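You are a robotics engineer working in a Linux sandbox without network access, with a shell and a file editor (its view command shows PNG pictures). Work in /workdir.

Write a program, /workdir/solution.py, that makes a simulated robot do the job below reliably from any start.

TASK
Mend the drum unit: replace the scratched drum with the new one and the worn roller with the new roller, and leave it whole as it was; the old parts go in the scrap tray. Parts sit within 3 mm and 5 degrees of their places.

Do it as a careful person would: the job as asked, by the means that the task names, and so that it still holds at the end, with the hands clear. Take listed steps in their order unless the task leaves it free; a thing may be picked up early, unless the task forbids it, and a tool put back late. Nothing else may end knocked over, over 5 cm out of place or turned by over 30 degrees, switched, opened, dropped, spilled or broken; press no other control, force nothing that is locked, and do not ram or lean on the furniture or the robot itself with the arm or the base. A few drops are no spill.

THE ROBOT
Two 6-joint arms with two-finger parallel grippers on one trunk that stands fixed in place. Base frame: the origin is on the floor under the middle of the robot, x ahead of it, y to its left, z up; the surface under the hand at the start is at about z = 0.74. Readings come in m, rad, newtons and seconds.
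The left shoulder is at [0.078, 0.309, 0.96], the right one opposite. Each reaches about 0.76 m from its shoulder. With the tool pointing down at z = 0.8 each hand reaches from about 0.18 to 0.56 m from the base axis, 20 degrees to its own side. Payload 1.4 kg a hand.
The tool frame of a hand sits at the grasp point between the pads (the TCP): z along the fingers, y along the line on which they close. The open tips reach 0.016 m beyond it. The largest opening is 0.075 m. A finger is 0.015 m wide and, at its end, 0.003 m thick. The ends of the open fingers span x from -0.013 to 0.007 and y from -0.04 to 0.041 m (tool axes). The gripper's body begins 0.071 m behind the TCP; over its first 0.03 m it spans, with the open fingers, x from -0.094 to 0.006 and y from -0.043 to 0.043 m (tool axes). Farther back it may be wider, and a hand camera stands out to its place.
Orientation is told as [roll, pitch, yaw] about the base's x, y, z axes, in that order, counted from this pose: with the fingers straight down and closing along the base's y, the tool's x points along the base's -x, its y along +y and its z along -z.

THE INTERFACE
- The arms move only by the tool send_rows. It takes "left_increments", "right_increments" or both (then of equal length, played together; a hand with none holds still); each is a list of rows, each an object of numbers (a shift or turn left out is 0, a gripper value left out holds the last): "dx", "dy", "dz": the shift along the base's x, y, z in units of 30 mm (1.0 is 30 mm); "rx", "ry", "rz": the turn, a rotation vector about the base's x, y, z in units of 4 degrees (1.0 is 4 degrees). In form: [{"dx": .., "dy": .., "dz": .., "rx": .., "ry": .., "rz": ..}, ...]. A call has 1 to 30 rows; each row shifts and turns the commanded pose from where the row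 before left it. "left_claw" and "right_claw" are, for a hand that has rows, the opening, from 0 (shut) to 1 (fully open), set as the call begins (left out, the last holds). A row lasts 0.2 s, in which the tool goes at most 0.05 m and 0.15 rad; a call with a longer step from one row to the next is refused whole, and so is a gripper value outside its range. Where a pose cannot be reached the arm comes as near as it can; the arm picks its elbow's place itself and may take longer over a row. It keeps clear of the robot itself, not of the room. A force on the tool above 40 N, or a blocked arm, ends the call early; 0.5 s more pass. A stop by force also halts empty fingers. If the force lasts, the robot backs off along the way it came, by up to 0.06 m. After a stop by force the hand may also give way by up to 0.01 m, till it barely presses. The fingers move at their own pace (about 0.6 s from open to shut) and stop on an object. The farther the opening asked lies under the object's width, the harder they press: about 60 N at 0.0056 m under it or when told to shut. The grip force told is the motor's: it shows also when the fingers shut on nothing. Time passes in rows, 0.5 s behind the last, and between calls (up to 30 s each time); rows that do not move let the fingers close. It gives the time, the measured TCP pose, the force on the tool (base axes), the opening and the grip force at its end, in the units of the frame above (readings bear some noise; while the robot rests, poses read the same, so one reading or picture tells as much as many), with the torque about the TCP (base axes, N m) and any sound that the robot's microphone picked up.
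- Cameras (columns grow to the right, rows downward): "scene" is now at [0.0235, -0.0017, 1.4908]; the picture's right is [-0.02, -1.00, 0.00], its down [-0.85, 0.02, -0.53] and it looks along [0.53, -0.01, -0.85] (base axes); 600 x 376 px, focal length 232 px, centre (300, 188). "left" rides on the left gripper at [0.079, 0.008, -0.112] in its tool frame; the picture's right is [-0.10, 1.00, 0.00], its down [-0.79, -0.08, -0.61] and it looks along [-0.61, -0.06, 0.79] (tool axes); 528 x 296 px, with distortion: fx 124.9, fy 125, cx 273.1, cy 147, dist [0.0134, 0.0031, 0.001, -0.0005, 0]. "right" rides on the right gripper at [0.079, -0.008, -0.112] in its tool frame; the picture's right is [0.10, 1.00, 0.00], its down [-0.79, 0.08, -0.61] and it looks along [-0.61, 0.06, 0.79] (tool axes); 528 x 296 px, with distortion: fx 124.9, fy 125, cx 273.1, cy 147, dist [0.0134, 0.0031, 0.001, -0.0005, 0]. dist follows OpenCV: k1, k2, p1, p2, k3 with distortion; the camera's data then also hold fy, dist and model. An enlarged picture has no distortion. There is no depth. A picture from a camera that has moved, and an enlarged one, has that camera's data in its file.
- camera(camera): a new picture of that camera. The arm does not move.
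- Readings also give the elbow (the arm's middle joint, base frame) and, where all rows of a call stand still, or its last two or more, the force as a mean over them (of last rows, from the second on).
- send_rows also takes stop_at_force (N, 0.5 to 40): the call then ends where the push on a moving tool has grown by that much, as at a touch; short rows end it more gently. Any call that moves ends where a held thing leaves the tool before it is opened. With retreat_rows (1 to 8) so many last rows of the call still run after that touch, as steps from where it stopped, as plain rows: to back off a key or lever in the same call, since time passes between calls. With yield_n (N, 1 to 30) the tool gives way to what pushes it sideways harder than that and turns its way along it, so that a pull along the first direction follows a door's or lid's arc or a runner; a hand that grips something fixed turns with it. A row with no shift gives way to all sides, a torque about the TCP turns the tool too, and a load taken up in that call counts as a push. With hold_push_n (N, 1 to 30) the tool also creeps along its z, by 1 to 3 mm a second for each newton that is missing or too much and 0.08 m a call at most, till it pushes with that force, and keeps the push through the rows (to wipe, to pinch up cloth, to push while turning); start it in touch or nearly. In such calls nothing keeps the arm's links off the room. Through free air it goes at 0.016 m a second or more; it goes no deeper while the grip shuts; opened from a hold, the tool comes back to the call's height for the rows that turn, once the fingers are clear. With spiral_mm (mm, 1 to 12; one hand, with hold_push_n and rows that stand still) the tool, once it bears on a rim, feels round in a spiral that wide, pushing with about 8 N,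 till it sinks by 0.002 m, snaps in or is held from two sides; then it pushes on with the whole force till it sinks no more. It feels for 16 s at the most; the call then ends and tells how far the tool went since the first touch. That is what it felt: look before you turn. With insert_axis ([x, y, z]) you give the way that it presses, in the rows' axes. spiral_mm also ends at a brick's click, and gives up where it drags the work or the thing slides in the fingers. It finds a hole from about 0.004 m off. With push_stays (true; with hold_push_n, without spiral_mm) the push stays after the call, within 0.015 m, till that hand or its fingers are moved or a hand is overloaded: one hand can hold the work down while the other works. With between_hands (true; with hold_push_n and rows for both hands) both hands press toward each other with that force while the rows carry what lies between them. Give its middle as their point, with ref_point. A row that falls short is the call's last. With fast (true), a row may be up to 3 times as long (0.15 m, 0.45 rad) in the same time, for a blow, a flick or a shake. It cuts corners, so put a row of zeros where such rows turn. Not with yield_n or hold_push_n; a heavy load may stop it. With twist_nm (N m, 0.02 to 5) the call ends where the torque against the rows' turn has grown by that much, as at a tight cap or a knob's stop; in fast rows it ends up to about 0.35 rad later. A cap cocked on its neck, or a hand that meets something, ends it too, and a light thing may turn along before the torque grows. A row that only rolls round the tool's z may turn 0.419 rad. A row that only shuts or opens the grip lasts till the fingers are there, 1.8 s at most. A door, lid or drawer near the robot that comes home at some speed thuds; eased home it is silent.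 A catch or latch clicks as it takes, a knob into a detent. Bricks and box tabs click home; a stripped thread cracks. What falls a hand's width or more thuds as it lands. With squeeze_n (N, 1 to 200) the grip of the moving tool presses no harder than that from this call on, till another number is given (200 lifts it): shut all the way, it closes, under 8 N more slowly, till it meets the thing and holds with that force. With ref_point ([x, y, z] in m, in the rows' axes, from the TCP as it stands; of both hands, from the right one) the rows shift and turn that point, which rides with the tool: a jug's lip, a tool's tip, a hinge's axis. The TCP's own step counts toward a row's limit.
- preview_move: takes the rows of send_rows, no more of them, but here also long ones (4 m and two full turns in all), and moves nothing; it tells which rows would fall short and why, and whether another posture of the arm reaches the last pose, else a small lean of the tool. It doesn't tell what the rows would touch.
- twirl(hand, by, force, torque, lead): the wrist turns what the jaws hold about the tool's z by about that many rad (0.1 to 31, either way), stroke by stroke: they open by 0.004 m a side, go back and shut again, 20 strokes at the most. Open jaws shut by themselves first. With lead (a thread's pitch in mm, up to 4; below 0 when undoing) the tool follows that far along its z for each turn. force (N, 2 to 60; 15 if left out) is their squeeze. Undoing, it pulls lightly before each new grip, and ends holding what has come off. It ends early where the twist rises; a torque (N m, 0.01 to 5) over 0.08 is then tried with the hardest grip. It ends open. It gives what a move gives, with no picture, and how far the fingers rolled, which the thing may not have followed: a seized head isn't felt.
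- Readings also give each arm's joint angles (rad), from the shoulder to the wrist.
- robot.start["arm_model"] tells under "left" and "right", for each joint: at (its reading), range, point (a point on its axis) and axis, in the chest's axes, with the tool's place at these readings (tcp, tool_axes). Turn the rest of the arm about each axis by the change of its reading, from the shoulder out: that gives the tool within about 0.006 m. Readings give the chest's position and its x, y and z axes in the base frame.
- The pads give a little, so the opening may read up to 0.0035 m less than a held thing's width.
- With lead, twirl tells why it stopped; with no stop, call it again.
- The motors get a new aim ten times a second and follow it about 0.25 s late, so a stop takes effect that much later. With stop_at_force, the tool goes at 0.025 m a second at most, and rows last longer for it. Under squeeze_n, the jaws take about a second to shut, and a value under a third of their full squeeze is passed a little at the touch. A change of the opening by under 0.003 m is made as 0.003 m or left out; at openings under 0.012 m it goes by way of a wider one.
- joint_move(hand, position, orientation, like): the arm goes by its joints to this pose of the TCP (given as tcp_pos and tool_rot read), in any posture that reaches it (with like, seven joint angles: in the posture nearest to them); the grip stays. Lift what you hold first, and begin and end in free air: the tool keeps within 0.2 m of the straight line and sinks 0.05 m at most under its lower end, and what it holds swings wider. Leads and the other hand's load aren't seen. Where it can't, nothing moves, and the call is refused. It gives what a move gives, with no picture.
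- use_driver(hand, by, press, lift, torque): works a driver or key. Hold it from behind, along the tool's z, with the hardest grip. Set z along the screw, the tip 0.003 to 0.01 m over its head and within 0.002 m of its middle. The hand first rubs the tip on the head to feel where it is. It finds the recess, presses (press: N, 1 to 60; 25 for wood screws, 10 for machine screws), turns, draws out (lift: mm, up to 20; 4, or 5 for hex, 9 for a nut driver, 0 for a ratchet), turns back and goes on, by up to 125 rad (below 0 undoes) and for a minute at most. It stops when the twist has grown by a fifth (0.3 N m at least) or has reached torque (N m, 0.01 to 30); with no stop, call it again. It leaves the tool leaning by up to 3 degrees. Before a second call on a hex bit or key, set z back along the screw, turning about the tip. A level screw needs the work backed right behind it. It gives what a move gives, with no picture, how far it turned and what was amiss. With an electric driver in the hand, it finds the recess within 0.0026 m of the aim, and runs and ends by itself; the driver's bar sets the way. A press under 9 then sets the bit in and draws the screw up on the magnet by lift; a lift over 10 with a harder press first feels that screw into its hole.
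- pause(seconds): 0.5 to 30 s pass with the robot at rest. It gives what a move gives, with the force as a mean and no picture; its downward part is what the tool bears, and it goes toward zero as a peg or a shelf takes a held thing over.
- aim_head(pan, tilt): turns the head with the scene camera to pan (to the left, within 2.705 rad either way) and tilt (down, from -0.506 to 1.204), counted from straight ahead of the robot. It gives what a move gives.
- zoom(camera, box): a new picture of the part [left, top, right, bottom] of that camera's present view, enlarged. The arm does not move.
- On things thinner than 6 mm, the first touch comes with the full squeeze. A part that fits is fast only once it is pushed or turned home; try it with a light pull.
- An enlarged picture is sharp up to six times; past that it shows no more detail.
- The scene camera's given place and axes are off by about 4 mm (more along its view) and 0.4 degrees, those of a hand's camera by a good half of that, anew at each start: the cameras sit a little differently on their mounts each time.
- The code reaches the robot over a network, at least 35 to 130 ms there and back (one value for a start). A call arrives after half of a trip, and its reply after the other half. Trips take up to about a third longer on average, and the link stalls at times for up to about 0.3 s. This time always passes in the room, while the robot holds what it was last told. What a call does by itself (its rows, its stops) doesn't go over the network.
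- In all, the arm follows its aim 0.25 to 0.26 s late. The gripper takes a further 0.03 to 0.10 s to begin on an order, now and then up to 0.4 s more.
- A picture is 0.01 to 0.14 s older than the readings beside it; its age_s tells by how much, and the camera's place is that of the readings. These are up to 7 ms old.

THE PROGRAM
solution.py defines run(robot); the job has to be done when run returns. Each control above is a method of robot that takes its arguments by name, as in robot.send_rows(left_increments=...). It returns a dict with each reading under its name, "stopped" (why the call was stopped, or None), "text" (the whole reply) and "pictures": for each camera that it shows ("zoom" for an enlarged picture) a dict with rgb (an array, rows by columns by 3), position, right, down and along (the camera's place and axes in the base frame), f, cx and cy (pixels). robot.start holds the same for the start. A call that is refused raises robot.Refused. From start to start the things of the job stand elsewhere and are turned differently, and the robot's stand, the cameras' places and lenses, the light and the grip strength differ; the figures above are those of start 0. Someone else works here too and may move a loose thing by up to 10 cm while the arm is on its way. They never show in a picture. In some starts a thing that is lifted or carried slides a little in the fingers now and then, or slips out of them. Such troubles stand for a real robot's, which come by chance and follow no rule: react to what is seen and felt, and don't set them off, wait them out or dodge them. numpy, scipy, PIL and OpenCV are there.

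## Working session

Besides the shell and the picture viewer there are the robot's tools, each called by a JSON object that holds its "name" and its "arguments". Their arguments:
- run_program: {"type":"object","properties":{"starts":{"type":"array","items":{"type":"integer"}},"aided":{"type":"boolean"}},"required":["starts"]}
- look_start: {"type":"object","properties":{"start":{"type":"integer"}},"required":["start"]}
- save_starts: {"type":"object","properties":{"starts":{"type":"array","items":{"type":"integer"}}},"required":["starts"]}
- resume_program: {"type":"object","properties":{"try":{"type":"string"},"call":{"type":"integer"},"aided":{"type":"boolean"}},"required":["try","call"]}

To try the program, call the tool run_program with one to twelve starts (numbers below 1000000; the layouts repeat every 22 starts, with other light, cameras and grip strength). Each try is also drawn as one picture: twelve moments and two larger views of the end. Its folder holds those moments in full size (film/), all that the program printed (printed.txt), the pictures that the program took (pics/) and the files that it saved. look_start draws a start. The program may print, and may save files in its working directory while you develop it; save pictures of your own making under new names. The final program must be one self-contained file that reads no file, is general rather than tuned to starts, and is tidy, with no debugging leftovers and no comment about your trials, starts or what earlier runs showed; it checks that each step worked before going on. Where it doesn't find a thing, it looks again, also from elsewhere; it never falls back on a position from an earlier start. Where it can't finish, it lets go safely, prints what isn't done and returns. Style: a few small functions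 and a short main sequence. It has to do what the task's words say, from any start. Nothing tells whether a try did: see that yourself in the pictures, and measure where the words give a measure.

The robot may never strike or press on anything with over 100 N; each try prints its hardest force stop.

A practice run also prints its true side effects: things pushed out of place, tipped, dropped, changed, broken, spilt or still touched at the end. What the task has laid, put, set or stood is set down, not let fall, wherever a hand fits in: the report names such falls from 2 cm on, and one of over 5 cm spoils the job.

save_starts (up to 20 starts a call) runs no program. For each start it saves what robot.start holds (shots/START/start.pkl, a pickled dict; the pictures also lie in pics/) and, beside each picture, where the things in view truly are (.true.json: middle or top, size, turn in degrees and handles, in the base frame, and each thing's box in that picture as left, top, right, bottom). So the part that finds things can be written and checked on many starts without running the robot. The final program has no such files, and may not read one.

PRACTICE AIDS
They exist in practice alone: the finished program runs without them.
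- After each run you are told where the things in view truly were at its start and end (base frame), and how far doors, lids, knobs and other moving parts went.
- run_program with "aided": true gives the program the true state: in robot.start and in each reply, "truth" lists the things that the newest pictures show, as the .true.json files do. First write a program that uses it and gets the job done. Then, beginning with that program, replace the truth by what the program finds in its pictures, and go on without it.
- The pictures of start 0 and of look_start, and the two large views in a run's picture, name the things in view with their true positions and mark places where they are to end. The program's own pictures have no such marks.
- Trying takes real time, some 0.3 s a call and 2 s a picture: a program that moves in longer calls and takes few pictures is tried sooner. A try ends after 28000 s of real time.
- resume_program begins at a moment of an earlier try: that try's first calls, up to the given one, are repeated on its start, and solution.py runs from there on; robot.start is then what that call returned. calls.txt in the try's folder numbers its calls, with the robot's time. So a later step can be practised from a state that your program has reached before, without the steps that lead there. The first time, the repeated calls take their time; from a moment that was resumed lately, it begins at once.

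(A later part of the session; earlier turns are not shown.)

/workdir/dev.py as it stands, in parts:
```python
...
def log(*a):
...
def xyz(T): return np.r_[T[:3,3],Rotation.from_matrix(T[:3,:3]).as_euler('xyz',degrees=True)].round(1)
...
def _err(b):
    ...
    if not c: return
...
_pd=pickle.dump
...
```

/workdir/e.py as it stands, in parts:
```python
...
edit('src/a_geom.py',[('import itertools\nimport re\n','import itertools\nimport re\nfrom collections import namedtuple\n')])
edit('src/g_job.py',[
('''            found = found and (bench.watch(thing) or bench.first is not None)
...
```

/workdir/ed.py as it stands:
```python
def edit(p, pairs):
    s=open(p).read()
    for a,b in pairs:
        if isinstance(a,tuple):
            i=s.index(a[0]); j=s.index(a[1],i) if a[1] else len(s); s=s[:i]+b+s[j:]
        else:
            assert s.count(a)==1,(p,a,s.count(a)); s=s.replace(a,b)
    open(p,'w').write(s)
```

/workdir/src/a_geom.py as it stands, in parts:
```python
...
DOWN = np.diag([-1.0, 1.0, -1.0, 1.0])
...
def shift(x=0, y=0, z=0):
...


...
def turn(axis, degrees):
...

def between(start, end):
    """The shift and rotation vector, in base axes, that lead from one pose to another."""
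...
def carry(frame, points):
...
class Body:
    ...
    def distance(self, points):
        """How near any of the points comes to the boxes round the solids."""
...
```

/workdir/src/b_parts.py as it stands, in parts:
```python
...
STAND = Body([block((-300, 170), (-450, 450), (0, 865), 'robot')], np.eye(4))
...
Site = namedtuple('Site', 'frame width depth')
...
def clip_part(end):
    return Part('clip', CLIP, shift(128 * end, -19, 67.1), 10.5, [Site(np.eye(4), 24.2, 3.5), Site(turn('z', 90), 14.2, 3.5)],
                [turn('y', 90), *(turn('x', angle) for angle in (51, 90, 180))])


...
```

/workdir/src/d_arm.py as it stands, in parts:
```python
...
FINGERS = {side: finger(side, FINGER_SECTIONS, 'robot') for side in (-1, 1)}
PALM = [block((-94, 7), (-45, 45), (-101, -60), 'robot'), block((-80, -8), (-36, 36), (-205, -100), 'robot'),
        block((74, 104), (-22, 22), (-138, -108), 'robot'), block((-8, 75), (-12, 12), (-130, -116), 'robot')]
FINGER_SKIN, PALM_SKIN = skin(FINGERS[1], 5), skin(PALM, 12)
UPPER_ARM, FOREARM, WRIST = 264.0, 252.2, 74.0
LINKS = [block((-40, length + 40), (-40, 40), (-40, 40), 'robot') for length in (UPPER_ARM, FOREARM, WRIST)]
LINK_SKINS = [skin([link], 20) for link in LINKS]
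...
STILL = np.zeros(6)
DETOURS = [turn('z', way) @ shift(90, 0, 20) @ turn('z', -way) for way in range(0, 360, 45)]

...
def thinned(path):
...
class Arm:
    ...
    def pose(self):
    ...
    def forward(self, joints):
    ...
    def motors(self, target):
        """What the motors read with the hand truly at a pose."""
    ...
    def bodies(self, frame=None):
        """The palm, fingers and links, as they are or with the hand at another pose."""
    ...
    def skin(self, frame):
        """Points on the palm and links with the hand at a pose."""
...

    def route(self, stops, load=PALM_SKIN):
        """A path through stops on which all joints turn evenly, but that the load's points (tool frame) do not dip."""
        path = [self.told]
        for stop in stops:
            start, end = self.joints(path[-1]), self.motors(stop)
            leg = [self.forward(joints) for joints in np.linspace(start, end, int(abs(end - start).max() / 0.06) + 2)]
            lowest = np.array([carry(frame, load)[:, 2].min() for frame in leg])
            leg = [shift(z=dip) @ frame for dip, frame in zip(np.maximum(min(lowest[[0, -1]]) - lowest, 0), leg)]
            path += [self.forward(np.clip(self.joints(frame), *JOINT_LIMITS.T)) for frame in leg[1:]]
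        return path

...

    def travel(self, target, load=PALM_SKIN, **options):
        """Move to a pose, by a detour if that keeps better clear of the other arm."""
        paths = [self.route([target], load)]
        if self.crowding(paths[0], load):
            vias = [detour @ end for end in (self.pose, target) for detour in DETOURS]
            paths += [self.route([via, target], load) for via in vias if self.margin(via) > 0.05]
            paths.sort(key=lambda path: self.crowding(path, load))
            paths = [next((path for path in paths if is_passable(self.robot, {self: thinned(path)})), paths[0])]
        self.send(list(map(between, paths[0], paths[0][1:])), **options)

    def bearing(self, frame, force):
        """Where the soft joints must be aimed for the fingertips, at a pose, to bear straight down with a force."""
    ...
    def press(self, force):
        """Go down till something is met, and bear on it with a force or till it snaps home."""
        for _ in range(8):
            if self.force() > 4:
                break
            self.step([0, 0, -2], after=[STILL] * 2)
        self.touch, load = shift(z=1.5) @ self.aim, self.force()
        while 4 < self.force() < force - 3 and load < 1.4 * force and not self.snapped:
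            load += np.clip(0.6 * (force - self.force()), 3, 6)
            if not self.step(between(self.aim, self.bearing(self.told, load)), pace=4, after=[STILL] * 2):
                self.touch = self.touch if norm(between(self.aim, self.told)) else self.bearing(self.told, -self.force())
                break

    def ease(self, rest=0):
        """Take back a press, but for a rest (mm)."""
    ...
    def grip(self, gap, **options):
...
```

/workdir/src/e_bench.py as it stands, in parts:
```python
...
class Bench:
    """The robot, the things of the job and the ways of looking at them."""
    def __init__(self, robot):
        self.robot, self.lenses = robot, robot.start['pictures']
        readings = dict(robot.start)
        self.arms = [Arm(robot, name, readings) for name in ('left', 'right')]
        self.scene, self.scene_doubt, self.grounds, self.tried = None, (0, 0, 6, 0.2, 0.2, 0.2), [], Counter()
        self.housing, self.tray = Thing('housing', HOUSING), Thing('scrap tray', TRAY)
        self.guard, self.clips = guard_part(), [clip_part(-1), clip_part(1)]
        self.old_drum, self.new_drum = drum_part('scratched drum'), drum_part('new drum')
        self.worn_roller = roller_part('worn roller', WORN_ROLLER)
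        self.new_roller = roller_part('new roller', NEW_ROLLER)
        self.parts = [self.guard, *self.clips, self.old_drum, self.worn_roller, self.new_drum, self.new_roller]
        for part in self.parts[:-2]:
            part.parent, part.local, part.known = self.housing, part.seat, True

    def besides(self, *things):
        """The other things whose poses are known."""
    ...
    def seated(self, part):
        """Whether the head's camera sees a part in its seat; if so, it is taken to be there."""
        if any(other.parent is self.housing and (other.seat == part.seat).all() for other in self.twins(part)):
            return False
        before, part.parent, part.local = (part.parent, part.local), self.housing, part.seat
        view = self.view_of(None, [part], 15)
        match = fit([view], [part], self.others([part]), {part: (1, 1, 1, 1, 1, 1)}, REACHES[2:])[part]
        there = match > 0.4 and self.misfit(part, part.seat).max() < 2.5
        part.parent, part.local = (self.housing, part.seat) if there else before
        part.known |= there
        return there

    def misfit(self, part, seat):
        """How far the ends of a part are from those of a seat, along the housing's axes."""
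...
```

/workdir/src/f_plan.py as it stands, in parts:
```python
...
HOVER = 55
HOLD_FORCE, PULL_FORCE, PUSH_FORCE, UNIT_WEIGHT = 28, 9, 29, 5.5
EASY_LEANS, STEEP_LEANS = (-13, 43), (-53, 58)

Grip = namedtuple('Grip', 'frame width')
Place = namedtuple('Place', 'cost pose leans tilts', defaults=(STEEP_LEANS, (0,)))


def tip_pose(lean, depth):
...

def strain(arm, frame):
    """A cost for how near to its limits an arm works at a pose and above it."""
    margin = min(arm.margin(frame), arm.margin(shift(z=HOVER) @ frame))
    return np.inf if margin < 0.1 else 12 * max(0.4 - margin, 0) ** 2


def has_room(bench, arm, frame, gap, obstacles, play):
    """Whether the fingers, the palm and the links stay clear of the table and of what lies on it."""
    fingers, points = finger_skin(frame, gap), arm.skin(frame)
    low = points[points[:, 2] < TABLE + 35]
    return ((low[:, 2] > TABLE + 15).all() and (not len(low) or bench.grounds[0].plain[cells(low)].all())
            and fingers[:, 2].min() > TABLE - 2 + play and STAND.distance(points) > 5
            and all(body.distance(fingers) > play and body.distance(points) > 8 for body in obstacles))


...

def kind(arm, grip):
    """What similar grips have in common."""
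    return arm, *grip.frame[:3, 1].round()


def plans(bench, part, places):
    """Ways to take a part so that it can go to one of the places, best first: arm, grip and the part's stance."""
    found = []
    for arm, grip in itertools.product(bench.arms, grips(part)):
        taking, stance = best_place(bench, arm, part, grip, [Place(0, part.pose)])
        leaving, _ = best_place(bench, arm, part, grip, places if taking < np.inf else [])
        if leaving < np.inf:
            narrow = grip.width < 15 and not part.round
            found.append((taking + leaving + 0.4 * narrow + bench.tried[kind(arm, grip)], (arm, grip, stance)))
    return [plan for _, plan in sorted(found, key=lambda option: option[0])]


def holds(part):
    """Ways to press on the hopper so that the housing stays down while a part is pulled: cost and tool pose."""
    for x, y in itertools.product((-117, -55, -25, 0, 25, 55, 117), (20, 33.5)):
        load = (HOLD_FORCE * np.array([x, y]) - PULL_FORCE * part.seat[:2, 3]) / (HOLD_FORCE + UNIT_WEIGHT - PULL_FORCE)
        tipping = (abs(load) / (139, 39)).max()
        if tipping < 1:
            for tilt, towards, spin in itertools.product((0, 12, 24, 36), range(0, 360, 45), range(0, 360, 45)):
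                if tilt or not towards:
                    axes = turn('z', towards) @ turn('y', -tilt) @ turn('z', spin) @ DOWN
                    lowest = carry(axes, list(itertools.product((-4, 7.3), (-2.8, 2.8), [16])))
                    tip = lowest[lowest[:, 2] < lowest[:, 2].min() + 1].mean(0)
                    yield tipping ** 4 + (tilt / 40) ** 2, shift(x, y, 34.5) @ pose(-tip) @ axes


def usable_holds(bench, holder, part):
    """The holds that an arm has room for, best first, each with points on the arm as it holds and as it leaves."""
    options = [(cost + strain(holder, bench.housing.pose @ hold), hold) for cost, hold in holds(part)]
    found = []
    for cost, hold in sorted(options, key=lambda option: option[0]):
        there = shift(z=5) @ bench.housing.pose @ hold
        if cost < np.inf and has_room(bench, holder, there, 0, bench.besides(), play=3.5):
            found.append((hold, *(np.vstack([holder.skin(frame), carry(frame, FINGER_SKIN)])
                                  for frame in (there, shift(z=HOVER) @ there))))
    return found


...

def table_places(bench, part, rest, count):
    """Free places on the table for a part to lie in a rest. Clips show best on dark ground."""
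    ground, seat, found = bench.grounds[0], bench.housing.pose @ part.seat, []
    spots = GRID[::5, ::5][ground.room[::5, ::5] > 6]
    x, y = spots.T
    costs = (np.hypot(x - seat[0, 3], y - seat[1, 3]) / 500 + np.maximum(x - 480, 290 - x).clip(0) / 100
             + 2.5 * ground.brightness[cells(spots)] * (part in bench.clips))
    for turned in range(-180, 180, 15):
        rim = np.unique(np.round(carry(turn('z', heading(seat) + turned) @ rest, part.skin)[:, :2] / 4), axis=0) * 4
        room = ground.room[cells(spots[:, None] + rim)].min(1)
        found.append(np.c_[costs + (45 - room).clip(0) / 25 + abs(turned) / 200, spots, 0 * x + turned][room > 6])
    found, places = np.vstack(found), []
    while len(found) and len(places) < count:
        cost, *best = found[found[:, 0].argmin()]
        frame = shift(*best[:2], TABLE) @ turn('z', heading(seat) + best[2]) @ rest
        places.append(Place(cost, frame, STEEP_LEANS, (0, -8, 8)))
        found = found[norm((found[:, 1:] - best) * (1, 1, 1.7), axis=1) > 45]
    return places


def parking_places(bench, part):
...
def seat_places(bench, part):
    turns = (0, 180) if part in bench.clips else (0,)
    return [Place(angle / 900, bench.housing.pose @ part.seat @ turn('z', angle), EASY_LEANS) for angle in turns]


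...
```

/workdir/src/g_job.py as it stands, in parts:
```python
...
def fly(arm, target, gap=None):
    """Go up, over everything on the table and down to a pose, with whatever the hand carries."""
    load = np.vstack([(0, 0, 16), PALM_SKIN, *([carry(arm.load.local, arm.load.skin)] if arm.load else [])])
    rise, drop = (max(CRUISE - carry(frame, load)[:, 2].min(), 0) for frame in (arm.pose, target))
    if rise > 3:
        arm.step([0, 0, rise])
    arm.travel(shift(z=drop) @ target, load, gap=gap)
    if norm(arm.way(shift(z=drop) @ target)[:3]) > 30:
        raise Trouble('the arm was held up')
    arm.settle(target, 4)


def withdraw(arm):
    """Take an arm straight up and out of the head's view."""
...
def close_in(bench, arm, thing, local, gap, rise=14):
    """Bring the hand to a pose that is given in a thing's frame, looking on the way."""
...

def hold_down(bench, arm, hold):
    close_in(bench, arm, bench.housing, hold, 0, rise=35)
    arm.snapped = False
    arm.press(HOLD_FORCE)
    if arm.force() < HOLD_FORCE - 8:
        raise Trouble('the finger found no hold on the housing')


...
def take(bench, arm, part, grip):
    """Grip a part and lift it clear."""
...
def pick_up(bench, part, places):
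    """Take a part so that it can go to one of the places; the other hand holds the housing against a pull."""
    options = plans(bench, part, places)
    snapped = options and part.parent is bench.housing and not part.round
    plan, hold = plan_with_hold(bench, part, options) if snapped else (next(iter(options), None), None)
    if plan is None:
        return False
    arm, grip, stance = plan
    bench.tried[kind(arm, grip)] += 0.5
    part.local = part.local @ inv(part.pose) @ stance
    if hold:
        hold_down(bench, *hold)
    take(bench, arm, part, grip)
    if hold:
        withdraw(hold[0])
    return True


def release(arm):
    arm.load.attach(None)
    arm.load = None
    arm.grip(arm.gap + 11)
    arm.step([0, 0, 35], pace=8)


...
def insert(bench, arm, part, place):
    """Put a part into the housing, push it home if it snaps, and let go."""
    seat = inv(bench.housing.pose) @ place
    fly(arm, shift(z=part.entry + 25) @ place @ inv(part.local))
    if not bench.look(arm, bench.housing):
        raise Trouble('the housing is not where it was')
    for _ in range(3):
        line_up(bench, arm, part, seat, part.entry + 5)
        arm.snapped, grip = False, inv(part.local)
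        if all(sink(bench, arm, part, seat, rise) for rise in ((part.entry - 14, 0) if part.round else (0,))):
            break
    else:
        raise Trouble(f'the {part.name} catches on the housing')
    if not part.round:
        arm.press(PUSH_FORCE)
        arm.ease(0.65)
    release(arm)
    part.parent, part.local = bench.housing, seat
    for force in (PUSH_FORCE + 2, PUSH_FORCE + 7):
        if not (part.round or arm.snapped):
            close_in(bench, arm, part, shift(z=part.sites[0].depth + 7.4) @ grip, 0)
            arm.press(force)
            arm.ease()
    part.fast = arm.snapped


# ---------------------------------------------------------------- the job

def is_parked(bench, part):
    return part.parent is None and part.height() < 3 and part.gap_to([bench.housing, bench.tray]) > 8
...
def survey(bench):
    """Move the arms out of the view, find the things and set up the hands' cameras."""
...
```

```bash
cd /workdir && python3 - <<'E'
from ed import edit
edit('src/d_arm.py',[
("                self.touch = self.touch if norm(between(self.aim, self.told)) else self.bearing(self.told, -self.force())\n",""),
("DETOURS = [turn('z', way) @ shift(90, 0, 20) @ turn('z', -way) for way in range(0, 360, 45)]","DETOURS = [pose(carry(turn('z', way), (90, 0, 20))) for way in range(0, 360, 45)]"),
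("FINGER_SKIN, PALM_SKIN = skin(FINGERS[1], 5), skin(PALM, 12)\n","FINGER_SKIN, PALM_SKIN = skin(FINGERS[1], 5), skin(PALM, 12)\nHAND_SKIN = np.vstack([(0, 0, 16), PALM_SKIN])\n"),
("def route(self, stops, load=PALM_SKIN)","def route(self, stops, load=HAND_SKIN)"),
("def travel(self, target, load=PALM_SKIN","def travel(self, target, load=HAND_SKIN"),
])
edit('src/e_bench.py',[
("        self.scene, self.scene_doubt","        self.arms[0].other, self.arms[1].other = self.arms[::-1]\n        self.scene, self.scene_doubt"),
("        there = match > 0.4 and self.misfit(part, part.seat).max() < 2.5","        there = match > (0.2 if part.round else 0.5) and self.misfit(part, part.seat).max() < 5"),
])
edit('src/b_parts.py',[
("[Site(np.eye(4), 24.2, 3.5), Site(turn('z', 90), 14.2, 3.5)]","[Site(np.eye(4), 24.2, 2), Site(turn('z', 90), 14.2, 2)]"),
])
edit('src/f_plan.py',[
("Place = namedtuple('Place', 'cost pose leans tilts', defaults=(STEEP_LEANS, (0,)))","Place = namedtuple('Place', 'cost pose leans tilts force', defaults=(STEEP_LEANS, (0,), 0))"),
(("def strain(arm","def has_room"),'''def strain(arm, frame, force):
    """A cost for how near to its limits an arm works at a pose and above it, and how far it gives under a force."""
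    margin = min(arm.margin(frame), arm.margin(shift(z=HOVER) @ frame))
    if margin < 0.1:
        return np.inf
    give = norm(between(frame, arm.bearing(frame, force))[:3]) if force else 0
    return 12 * max(0.4 - margin, 0) ** 2 + (give / 70) ** 2


'''),
("strain(arm, frame)\n                options","strain(arm, frame, place.force)\n                options"),
(("def kind(arm","def plans"),'''def kind(arm, frame):
    """What similar grips or holds have in common."""
    return arm, *frame[:3, 1].round()


'''),
('"""Ways to take a part so that it can go to one of the places, best first: arm, grip and the part\'s stance."""','"""Ways to take a part so that it can go to one of the places, best first."""'),
("""            found.append((taking + leaving + 0.4 * narrow + bench.tried[kind(arm, grip)], (arm, grip, stance)))
    return [plan for _, plan in sorted(found, key=lambda option: option[0])]""",
"""            found.append(Plan(taking + leaving + 0.4 * narrow + bench.tried[kind(arm, grip.frame)], arm, grip, stance))
    return sorted(found, key=lambda plan: plan.cost)"""),
("Grip = namedtuple('Grip', 'frame width')\n","Grip = namedtuple('Grip', 'frame width')\nPlan = namedtuple('Plan', 'cost arm grip stance')\nHold = namedtuple('Hold', 'cost arm frame skin')\n"),
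("yield tipping ** 4 + (tilt / 40) ** 2,","yield tipping ** 4 + (tilt / 60) ** 2,"),
(("def usable_holds","def table_places"),'''def usable_holds(bench, arm, part):
    """The holds that an arm has room for, each with points on the arm as it holds."""
    for cost, hold in holds(part):
        there = shift(z=5) @ bench.housing.pose @ hold
        cost += strain(arm, there, HOLD_FORCE) + bench.tried[kind(arm, hold)]
        if cost < np.inf and has_room(bench, arm, there, 0, bench.besides(), play=3.5):
            if STAND.distance(arm.skin(arm.bearing(there, HOLD_FORCE + 6))) > 5:
                yield Hold(cost, arm, hold, np.vstack([arm.skin(there), carry(there, FINGER_SKIN)]))


def work_together(bench, plan, hold):
    """Whether one arm can pull at a part while the other holds the housing, with room to spare."""
    holding, pulling = bench.housing.pose @ hold.frame, plan.stance @ plan.grip.frame
    if any(body.distance(hold.skin) < 25 for rise in (0, HOVER) for body in plan.arm.bodies(shift(z=rise) @ pulling)):
        return False
    paths = {arm: thinned(arm.route([shift(z=HOVER) @ frame])) for arm, frame in ((hold.arm, holding), (plan.arm, pulling))}
    paths[hold.arm] += [hold.arm.bearing(hold.arm.forward(hold.arm.motors(holding)), HOLD_FORCE + 6)] * 3
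    nearer = shift(y=-12 * plan.arm.side) @ plan.arm.forward(plan.arm.motors(pulling))
    paths[plan.arm] += [shift(z=rise) @ nearer for rise in (HOVER, HOVER / 2, 0)]
    return is_passable(bench.robot, paths)


def plan_with_hold(bench, part, options):
    """The best plan for pulling a part, and the other arm's hold that keeps the housing down meanwhile."""
    usable = {arm: list(usable_holds(bench, arm, part)) for arm in bench.arms}
    pairs = [(plan, hold) for plan in options[:24] for hold in usable[plan.arm.other]]
    pairs.sort(key=lambda pair: pair[0].cost + pair[1].cost)
    return next((pair for pair in pairs if work_together(bench, *pair)), (None, None))


'''),
("""    return [Place(angle / 900, bench.housing.pose @ part.seat @ turn('z', angle), EASY_LEANS) for angle in turns]""",
"""    return [Place(angle / 900, bench.housing.pose @ part.seat @ turn('z', angle), EASY_LEANS,
                  force=0 if part.round else PUSH_FORCE) for angle in turns]"""),
])
edit('src/g_job.py',[
("    load = np.vstack([(0, 0, 16), PALM_SKIN, *(","    load = np.vstack([HAND_SKIN, *("),
("""def hold_down(bench, arm, hold):
    close_in(bench, arm, bench.housing, hold, 0, rise=35)""","""def hold_down(bench, arm, hold):
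    bench.tried[kind(arm, hold)] += 0.3
    close_in(bench, arm, bench.housing, hold, 0, rise=35)"""),
(("    arm, grip, stance = plan\n","def release"),'''    bench.tried[kind(plan.arm, plan.grip.frame)] += 0.5
    part.local = part.local @ inv(part.pose) @ plan.stance
    if hold:
        hold_down(bench, hold.arm, hold.frame)
    take(bench, plan.arm, part, plan.grip)
    if hold:
        withdraw(hold.arm)
    return True


'''),
("        arm.snapped, grip = False, inv(part.local)\n","        arm.snapped = False\n"),
(("        arm.ease(0.65)","\n\n# ---------------------------------------------------------------- the job"),'''        arm.ease(rest=8)
    release(arm)
    part.parent, part.local, part.fast = bench.housing, seat, arm.snapped
'''),
])
E
cat > exp_v.py <<'E'
_ip=is_passable; _np=[0]
def is_passable(r,p): _np[0]+=1; return _ip(r,p)
def _run(robot):
    bench=Bench(robot); survey(bench); v=bench.grounds[0].view
    T=[bench.housing,bench.tray,bench.new_drum,bench.new_roller]
    _pd(dict(poses=[t.pose for t in T],view=dict(rgb=cv2.imencode('.png',v.rgb)[1],f=v.focal,cx=v.centre[0]+.5,cy=v.centre[1]+.5,cam=v.camera.pose)),open('state.pkl','wb'))
    log('ERR',[_err(t) for t in T])
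    for part in (bench.guard,*bench.clips[::-1]):
        t=time.time(); _np[0]=0; options=plans(bench,part,parking_places(bench,part)); t1=time.time(); plan,hold=plan_with_hold(bench,part,options)
        if plan is None: log('PLAN',part.name,'NONE',len(options),_np[0])
        else:
            H=bench.housing.pose@hold.frame
            log('PLAN',part.name,plan.arm.name[0],'cost %.1f (best %.1f)'%(plan.cost,options[0].cost),xyz(plan.grip.frame@DOWN)[3:].round(),'hold %.1f'%hold.cost,xyz(hold.frame)[:2].round(),'tilt %.0f'%np.degrees(np.arccos(-H[2,2])),'give %.0f'%norm(between(H,hold.arm.bearing(H,28))[:3]),'previews',_np[0],'%.0f+%.0fs'%(t1-t,time.time()-t1))
        part.known=False
E
python3 build.py dev exp_v.py
```

```text
(no output)
```

{"name": "run_program", "arguments": {"starts": [11,17,18], "aided": true}}

```text
start 11: the program ran to its end; ended at 50 s after 32 calls; force stops 0; side effects: none; picture: runs/038_start11/film.png
truly, at the start (base frame, m): drum housing middle [0.397, 0.139, 0.77], turned -141.0 degrees; new roller middle [0.503, 0.297, 0.758], turned 5.0 degrees; new drum middle [0.499, 0.342, 0.764], turned 5.0 degrees; drum guard middle [0.394, 0.142, 0.796], turned -141.0 degrees; bearing clip middle [0.485, 0.233, 0.802], turned -141.0 degrees; bearing clip middle [0.285, 0.073, 0.802], turned -141.0 degrees; scratched drum middle [0.385, 0.153, 0.784], turned -141.0 degrees; scrap top [0.555, -0.113, 0.744], turned -90.0 degrees; memory carton middle [0.275, 0.34, 0.748], turned -98.0 degrees; roller rest middle [0.501, 0.322, 0.752], turned 5.0 degrees; push pin middle [0.512, 0.455, 0.766], turned 90.0 degrees; memory card middle [0.435, 0.512, 0.761], turned -90.0 degrees; push pin middle [0.512, 0.493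, 0.766], turned 90.0 degrees; memory card middle [0.47, 0.512, 0.761], turned -90.0 degrees; push pin middle [0.512, 0.531, 0.766], turned 90.0 degrees; scrap tray middle [0.555, -0.113, 0.756], turned -90.0 degrees
truly, at the end (base frame, m): drum housing middle [0.397, 0.139, 0.77], turned -141.0 degrees; new roller middle [0.503, 0.297, 0.758], turned 5.0 degrees; new drum middle [0.499, 0.342, 0.764], turned 5.0 degrees; drum guard middle [0.394, 0.142, 0.796], turned -141.0 degrees; bearing clip middle [0.485, 0.233, 0.802], turned -141.0 degrees; bearing clip middle [0.285, 0.073, 0.802], turned -141.0 degrees; scratched drum middle [0.385, 0.153, 0.784], turned -141.0 degrees; worn roller middle [0.385, 0.153, 0.766], turned -141.0 degrees; scrap top [0.555, -0.113, 0.744], turned -90.0 degrees; memory carton middle [0.275, 0.34, 0.748], turned -98.0 degrees; memory card middle [0.435, 0.512, 0.761], turned -90.0 degrees; memory card middle [0.47, 0.512, 0.761], turned -90.0 degrees; push pin middle [0.512, 0.455, 0.766], turned 90.0 degrees; push pin middle [0.512, 0.493, 0.766], turned 90.0 degrees; push pin middle [0.512, 0.531, 0.766], turned 90.0 degrees; roller rest middle [0.501, 0.322, 0.752], turned 5.0 degrees

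start 17: the program ran to its end; ended at 59 s after 38 calls; force stops 0; side effects: none; picture: runs/038_start17/film.png
truly, at the start (base frame, m): drum housing middle [0.386, -0.01, 0.77], turned -140.0 degrees; new roller middle [0.533, 0.162, 0.758], turned 12.0 degrees; new drum middle [0.524, 0.206, 0.764], turned 12.0 degrees; drum guard middle [0.383, -0.007, 0.796], turned -140.0 degrees; bearing clip middle [0.471, 0.087, 0.802], turned -140.0 degrees; bearing clip middle [0.276, -0.078, 0.802], turned -140.0 degrees; scratched drum middle [0.374, 0.004, 0.784], turned -140.0 degrees; scrap top [0.555, -0.263, 0.744], turned -90.0 degrees; memory carton middle [0.275, 0.19, 0.748], turned -98.0 degrees; roller rest middle [0.528, 0.187, 0.752], turned 12.0 degrees; push pin middle [0.512, 0.305, 0.766], turned 90.0 degrees; scrap tray middle [0.555, -0.263, 0.756], turned -90.0 degrees; memory card middle [0.435, 0.362, 0.761], turned -90.0 degrees; memory card middle [0.47, 0.362, 0.761], turned -90.0 degrees; push pin middle [0.512, 0.343, 0.766], turned 90.0 degrees; push pin middle [0.512, 0.381, 0.766], turned 90.0 degrees
truly, at the end (base frame, m): drum housing middle [0.386, -0.01, 0.77], turned -140.0 degrees; new roller middle [0.533, 0.162, 0.758], turned 12.0 degrees; new drum middle [0.524, 0.206, 0.764], turned 12.0 degrees; drum guard middle [0.383, -0.007, 0.796], turned -140.0 degrees; bearing clip middle [0.471, 0.087, 0.802], turned -140.0 degrees; bearing clip middle [0.276, -0.078, 0.802], turned -140.0 degrees; scratched drum middle [0.374, 0.004, 0.784], turned -140.0 degrees; scrap top [0.555, -0.263, 0.744], turned -90.0 degrees; memory card middle [0.435, 0.362, 0.761], turned -90.0 degrees; memory card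 middle [0.47, 0.362, 0.761], turned -90.0 degrees; memory carton middle [0.275, 0.19, 0.748], turned -98.0 degrees; push pin middle [0.512, 0.419, 0.766], turned 90.0 degrees; push pin middle [0.512, 0.381, 0.766], turned 90.0 degrees; push pin middle [0.512, 0.343, 0.766], turned 90.0 degrees; push pin middle [0.512, 0.305, 0.766], turned 90.0 degrees; cooler holder middle [0.53, 0.362, 0.749], turned -90.0 degrees

start 18: the program ran to its end; ended at 52 s after 30 calls; force stops 0; side effects: none; picture: runs/038_start18/film.png
truly, at the start (base frame, m): drum housing middle [0.398, 0.004, 0.77], turned -55.0 degrees; new roller middle [0.49, 0.182, 0.758], turned -1.0 degrees; new drum middle [0.492, 0.227, 0.764], turned -1.0 degrees; drum guard middle [0.394, 0.001, 0.796], turned -55.0 degrees; bearing clip middle [0.308, 0.097, 0.802], turned -55.0 degrees; bearing clip middle [0.456, -0.111, 0.802], turned -55.0 degrees; scratched drum middle [0.382, -0.007, 0.784], turned -55.0 degrees; scrap top [0.555, -0.213, 0.744], turned -90.0 degrees; memory carton middle [0.275, 0.24, 0.748], turned -98.0 degrees; roller rest middle [0.491, 0.207, 0.752], turned -1.0 degrees; scrap tray middle [0.555, -0.213, 0.756], turned -90.0 degrees; push pin middle [0.512, 0.355, 0.766], turned 90.0 degrees; memory card middle [0.435, 0.412, 0.761], turned -90.0 degrees; memory card middle [0.47, 0.412, 0.761], turned -90.0 degrees; push pin middle [0.512, 0.393, 0.766], turned 90.0 degrees; push pin middle [0.512, 0.431, 0.766], turned 90.0 degrees
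truly, at the end (base frame, m): drum housing middle [0.398, 0.004, 0.77], turned -55.0 degrees; new roller middle [0.49, 0.182, 0.758], turned -1.0 degrees; new drum middle [0.492, 0.227, 0.764], turned -1.0 degrees; drum guard middle [0.394, 0.001, 0.796], turned -55.0 degrees; bearing clip middle [0.308, 0.097, 0.802], turned -55.0 degrees; bearing clip middle [0.456, -0.111, 0.802], turned -55.0 degrees; scratched drum middle [0.382, -0.007, 0.784], turned -55.0 degrees; worn roller middle [0.382, -0.007, 0.766], turned -55.0 degrees; scrap top [0.555, -0.213, 0.744], turned -90.0 degrees; memory card middle [0.435, 0.412, 0.761], turned -90.0 degrees; memory carton middle [0.275, 0.24, 0.748], turned -98.0 degrees; memory card middle [0.47, 0.412, 0.761], turned -90.0 degrees; push pin middle [0.512, 0.431, 0.766], turned 90.0 degrees; push pin middle [0.512, 0.393, 0.766], turned 90.0 degrees; push pin middle [0.512, 0.469, 0.766], turned 90.0 degrees; push pin middle [0.512, 0.355, 0.766], turned 90.0 degrees
```

```bash
cd /workdir; grep -hE 'PLAN|ERR|Error' runs/038_*/log.txt; wc -l src/*; cat src/a_geom.py src/b_parts.py
```

```text
ERR [array([-3.7, -4.2,  0. , -0.3]), None, array([-3.8, -3.8, -0.1, -0.2]), array([-3.6, -3.6, -0.4, -0.1])]
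PLAN guard r cost 2.1 (best 1.4) [  0. -35. -90.] hold 1.1 [-119.   39.] tilt 12 give 33 previews 1 1+9s
PLAN clip r cost 2.3 (best 2.3) [  0. -15. 180.] hold 0.5 [-27.  25.] tilt 12 give 24 previews 2 2+8s
PLAN clip l cost 2.4 (best 2.4) [  0. -10. 180.] hold 1.0 [54. 22.] tilt 12 give 52 previews 1 1+6s
ERR [array([-2.2,  2.8,  0. , -0. ]), None, array([-1.3,  2.7,  0.6, -0.5]), array([-0.8,  2.6,  0.2, -0.5])]
PLAN guard l cost 1.6 (best 1.6) [  0. -10.  90.] hold 1.7 [119.  34.] tilt 24 give 57 previews 1 3+10s
PLAN clip r cost 2.3 (best 2.2) [  0. -15. 180.] hold 0.7 [-2. 25.] tilt 12 give 34 previews 1 2+8s
PLAN clip l cost 3.0 (best 2.6) [  0. -30.  90.] hold 0.6 [55. 16.] tilt 12 give 27 previews 8 1+12s
ERR [array([3.1, 9. , 0. , 0.5]), None, array([ 1.1,  8.2,  3. , -0.2]), array([ 2.8,  8.5,  1.9, -0.2])]
PLAN guard r cost 1.5 (best 1.5) [  0. -10.  90.] hold 1.5 [-119.   21.] tilt 24 give 50 previews 1 2+9s
PLAN clip r cost 3.2 (best 3.1) [ 0. -5.  0.] hold 0.6 [-55.  22.] tilt 0 give 30 previews 1 1+8s
PLAN clip l cost 2.7 (best 2.6) [  0. -15.   0.] hold 0.7 [25. 24.] tilt 12 give 40 previews 2 2+9s
  138 src/a_geom.py
  103 src/b_parts.py
  278 src/c_vision.py
  232 src/d_arm.py
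  237 src/e_bench.py
  209 src/f_plan.py
  293 src/g_job.py
   38 src/z_main.py
 1528 total
"""Mend the drum unit: the new roller and drum go in, the old ones into the scrap tray.

Lengths are in mm and poses are 4 x 4 matrices. In the frame of the housing x runs along
the rods, y towards the hopper and z up.
"""
import functools
import itertools
import re
from collections import Counter, namedtuple

import cv2
import numpy as np
from numpy.linalg import inv, norm
from scipy.spatial import ConvexHull
from scipy.spatial.transform import Rotation

TABLE = 740.0
DOWN = np.diag([-1.0, 1.0, -1.0, 1.0])
AREA_MIDDLE, AREA_EXTENT = (490, 50), (330, 500)


class Trouble(Exception):
    """A step did not go as planned."""


class Missing(Trouble):
    """A thing, or a way to move it, was not found."""


# ---------------------------------------------------------------- poses and shapes

def pose(position=(0, 0, 0), axes=np.eye(3)):
    matrix = np.eye(4)
    matrix[:3, :3], matrix[:3, 3] = axes, position
    return matrix


def shift(x=0, y=0, z=0):
    return pose((x, y, z))


def twist(step):
    """The pose of a shift and a rotation vector."""
    return pose(step[:3], cv2.Rodrigues(np.array(step[3:], float))[0])


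def turn(axis, degrees):
    return twist(np.eye(6)[3 + 'xyz'.index(axis)] * np.radians(degrees))


def between(start, end):
    """The shift and rotation vector, in base axes, that lead from one pose to another."""
    spin = Rotation.from_matrix(end[:3, :3] @ start[:3, :3].T).as_rotvec()
    return np.r_[end[:3, 3] - start[:3, 3], spin]


def moved(start, step):
    return pose(start[:3, 3] + step[:3], twist(step)[:3, :3] @ start[:3, :3])


def carry(frame, points):
    return np.asarray(points) @ frame[:3, :3].T + frame[:3, 3]


def heading(frame):
    return np.degrees(np.arctan2(frame[1, 0], frame[0, 0]))


def level(frame):
    """The same place and heading, lying flat."""
    return pose(frame[:3, 3]) @ turn('z', heading(frame))


class Solid:
    """A convex piece of one colour."""

    def __init__(self, corners, colour):
        self.corners, self.colour = np.array(corners, float), colour
        hull = ConvexHull(self.corners)
        self.planes = np.unique(hull.equations.round(6), axis=0)
        edges = np.array([(face[k - 1], face[k - 2], i, j)
                          for i, face in enumerate(hull.simplices)
                          for k, j in enumerate(hull.neighbors[i])
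                          if j > i and hull.equations[i, :3] @ hull.equations[j, :3] < 0.99999])
        self.ends, self.sides = self.corners[edges[:, :2]], hull.equations[edges[:, 2:]]
        self.low, self.high = self.corners.min(0), self.corners.max(0)


def block(xs, ys, zs, colour, rounding=0):
    corners = np.array(list(itertools.product(xs, ys, zs)), float)
    ways = np.array(list(itertools.product((0, 1), repeat=3))[1:])
    insets = rounding * (ways / norm(ways, axis=1)[:, None] - 1)
    corners = corners[:, None] + np.sign(corners - corners.mean(0))[:, None] * insets
    return Solid(np.unique(corners.reshape(-1, 3), axis=0), colour)


def rod(xs, radius, colour):
    angles = np.linspace(0, 2 * np.pi, 32 if radius > 5 else 16, endpoint=False)
    return Solid([(x, radius * np.cos(a), radius * np.sin(a)) for x in xs for a in angles], colour)


def both_ends(near, far):
    return (-far, -near), (near, far)


def skin(solids, spacing):
    """Points spread along the edges of solids, one to a cell."""
    points = np.vstack([np.linspace(start, end, int(norm(end - start) / spacing) + 2)
                        for solid in solids for start, end in solid.ends])
    return points[np.unique(np.round(points / 2), axis=0, return_index=True)[1]]


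class Body:
    """Solids at a pose, which is given relative to the body that they ride on, if any."""

    def __init__(self, solids, local, parent=None):
        self.solids, self.local, self.parent = solids, local, parent

    @property
    def pose(self):
        return self.local if self.parent is None else self.parent.pose @ self.local

    @property
    def corners(self):
        return carry(self.pose, np.vstack([solid.corners for solid in self.solids]))

    def rides(self, other):
        return self is other or (self.parent is not None and self.parent.rides(other))

    def attach(self, parent):
        self.local, self.parent = self.pose if parent is None else inv(parent.pose) @ self.pose, parent

    def distance(self, points):
        """How near any of the points comes to the boxes round the solids."""
        points = carry(inv(self.pose), points)
        return min(norm(np.maximum(np.maximum(solid.low - points, points - solid.high), 0), axis=1).min()
                   for solid in self.solids)


# ---------------------------------------------------------------- the things

HOUSING = [
    block((-139, 139), (-38.5, 39), (0, 8.2), 'black', 1.5),
    block((-125, 125), (9.2, 39), (5, 34.5), 'black', 3),
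    block((-30, 30), (18.2, 34.3), (34.4, 34.6), 'white'),
    block((-105, 105), (7.7, 10.2), (27.7, 30.8), 'amber'),
    *[block(xs, (-33, -5), (7, 60), 'black') for xs in both_ends(135, 139)],
    *[block(xs, ys, (7, 60), 'black') for xs in both_ends(119.5, 135) for ys in ((-33, -23.5), (-14.5, -5))],
    *[block(xs, (16.3, 29.5), (34, 45), 'black') for xs in both_ends(66.5, 93.5)]]
GUARD = [
    block((-108, 108), (-47.3, 15.4), (-9, -6.7), 'orange'),
    block((-108, 108), (-47.3, -45), (-33.7, -8), 'orange'),
    block((-108, 108), (7.8, 15.4), (-23.4, -8), 'orange'),
    block((-29, 29), (-7, 7), (-9, 7), 'orange', 2),
    block((-45, 45), (-40.3, -20.2), (-6.8, -6.6), 'white'),
    *[block(xs, (9, 14), (-33.7, -23), 'orange') for xs in both_ends(70.5, 89.5)]]
CLIP = [
    block((-7.1, 7.1), (-12.1, 12.1), (-7.4, 7.4), 'ivory', 2),
    block((-5.5, 5.5), (-3.8, 3.8), (-17.6, -7), 'bone')]
DRUM = [
    rod((-110, 110), 12, 'teal'),
    *[rod(xs, 11.9, 'ivory') for xs in both_ends(110, 118)],
    *[rod(xs, 3.4, 'steel') for xs in both_ends(118, 133.5)]]
PINS = [rod(xs, 2, 'steel') for xs in both_ends(112, 133.5)]
NEW_ROLLER = [rod((-112, 112), 6, 'rubber'), *PINS]
WORN_ROLLER = [rod((-112, 112), 6, 'grey'), *PINS]
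TRAY = [
    block((-147, 147), (-52, 52), (0, 4), 'red'),
    *[block(xs, (-50, 50), (2, 32), 'red') for xs in both_ends(147, 149.5)],
    *[block((-145, 145), ys, (4, 32), 'red') for ys in both_ends(52, 55)],
    block((-149.7, -149.5), (-36, 36), (5, 26), 'white')]
STAND = Body([block((-300, 170), (-450, 450), (0, 865), 'robot')], np.eye(4))


class Thing(Body):
    """A thing of the job.

    rests are the poses in which it can lie on a plane, the proper one first. known tells whether
    its pose is known, and askew whether it was last seen lying on other things.
    """

    def __init__(self, name, solids, turns=()):
        super().__init__(solids, shift(*AREA_MIDDLE, TABLE))
        self.name, self.skin, self.rests = name, skin(solids, 10), []
        self.round = self.known = self.askew = False
        for axes in (np.eye(4), *turns):
            low, high = carry(axes, self.skin).min(0), carry(axes, self.skin).max(0)
            self.rests.append(shift(*-(low + high)[:2] / 2, -low[2]) @ axes)

    def height(self, frame=None):
        """How far the lowest point is over the table."""
        return carry(self.pose if frame is None else frame, self.skin)[:, 2].min() - TABLE

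    def doubt(self, doubt):
        """A doubt about the pose, but for the turn of a rod about its axis."""
        return np.multiply(doubt, (1, 1, 1, not self.round, 1, 1))

    def gap_to(self, others):
        return min((other.distance(carry(self.pose, self.skin)) for other in others), default=np.inf)


Site = namedtuple('Site', 'frame width depth')


class Part(Thing):
    """A part of the unit.

    seat is its place in the housing and entry how far it travels into that place. At each of its sites
    it can be gripped across the site's y, with the fingertips depth beyond the site. Rods lie loose in
    their seats; the other parts snap in, and fast tells whether they have.
    """

    def __init__(self, name, solids, seat, entry, sites, turns=()):
        super().__init__(name, solids, turns)
        self.seat, self.entry, self.sites = seat, entry, sites
        self.round, self.fast = not turns, False

    def lose(self):
        """Forget the pose but for the place on the table under it."""
        self.local, self.parent = shift(z=-self.height()) @ self.pose, None
        self.known = self.fast = False


def guard_part():
    tabs = [Site(shift(x, 11.5, -28) @ turn('z', 90), 19, 3) for x in (-80, 80)]
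    return Part('guard', GUARD, shift(0, 11.5, 69), 10, [Site(np.eye(4), 14.2, 4.5), Site(turn('z', 90), 60, 4.5), *tabs],
                [turn('x', angle) for angle in (90, 161.6, -90)])


def clip_part(end):
    return Part('clip', CLIP, shift(128 * end, -19, 67.1), 10.5, [Site(np.eye(4), 24.2, 2), Site(turn('z', 90), 14.2, 2)],
                [turn('y', 90), *(turn('x', angle) for angle in (51, 90, 180))])


def drum_part(name):
    """Rods are gripped off the middle, so that the hand's camera sees their nearer end."""
    return Part(name, DRUM, shift(0, -19, 44), 28, [Site(shift(-38), 24, 9)])


def roller_part(name, solids):
    return Part(name, solids, shift(0, -19, 26), 36.5, [Site(shift(-38), 12, 5)])
```

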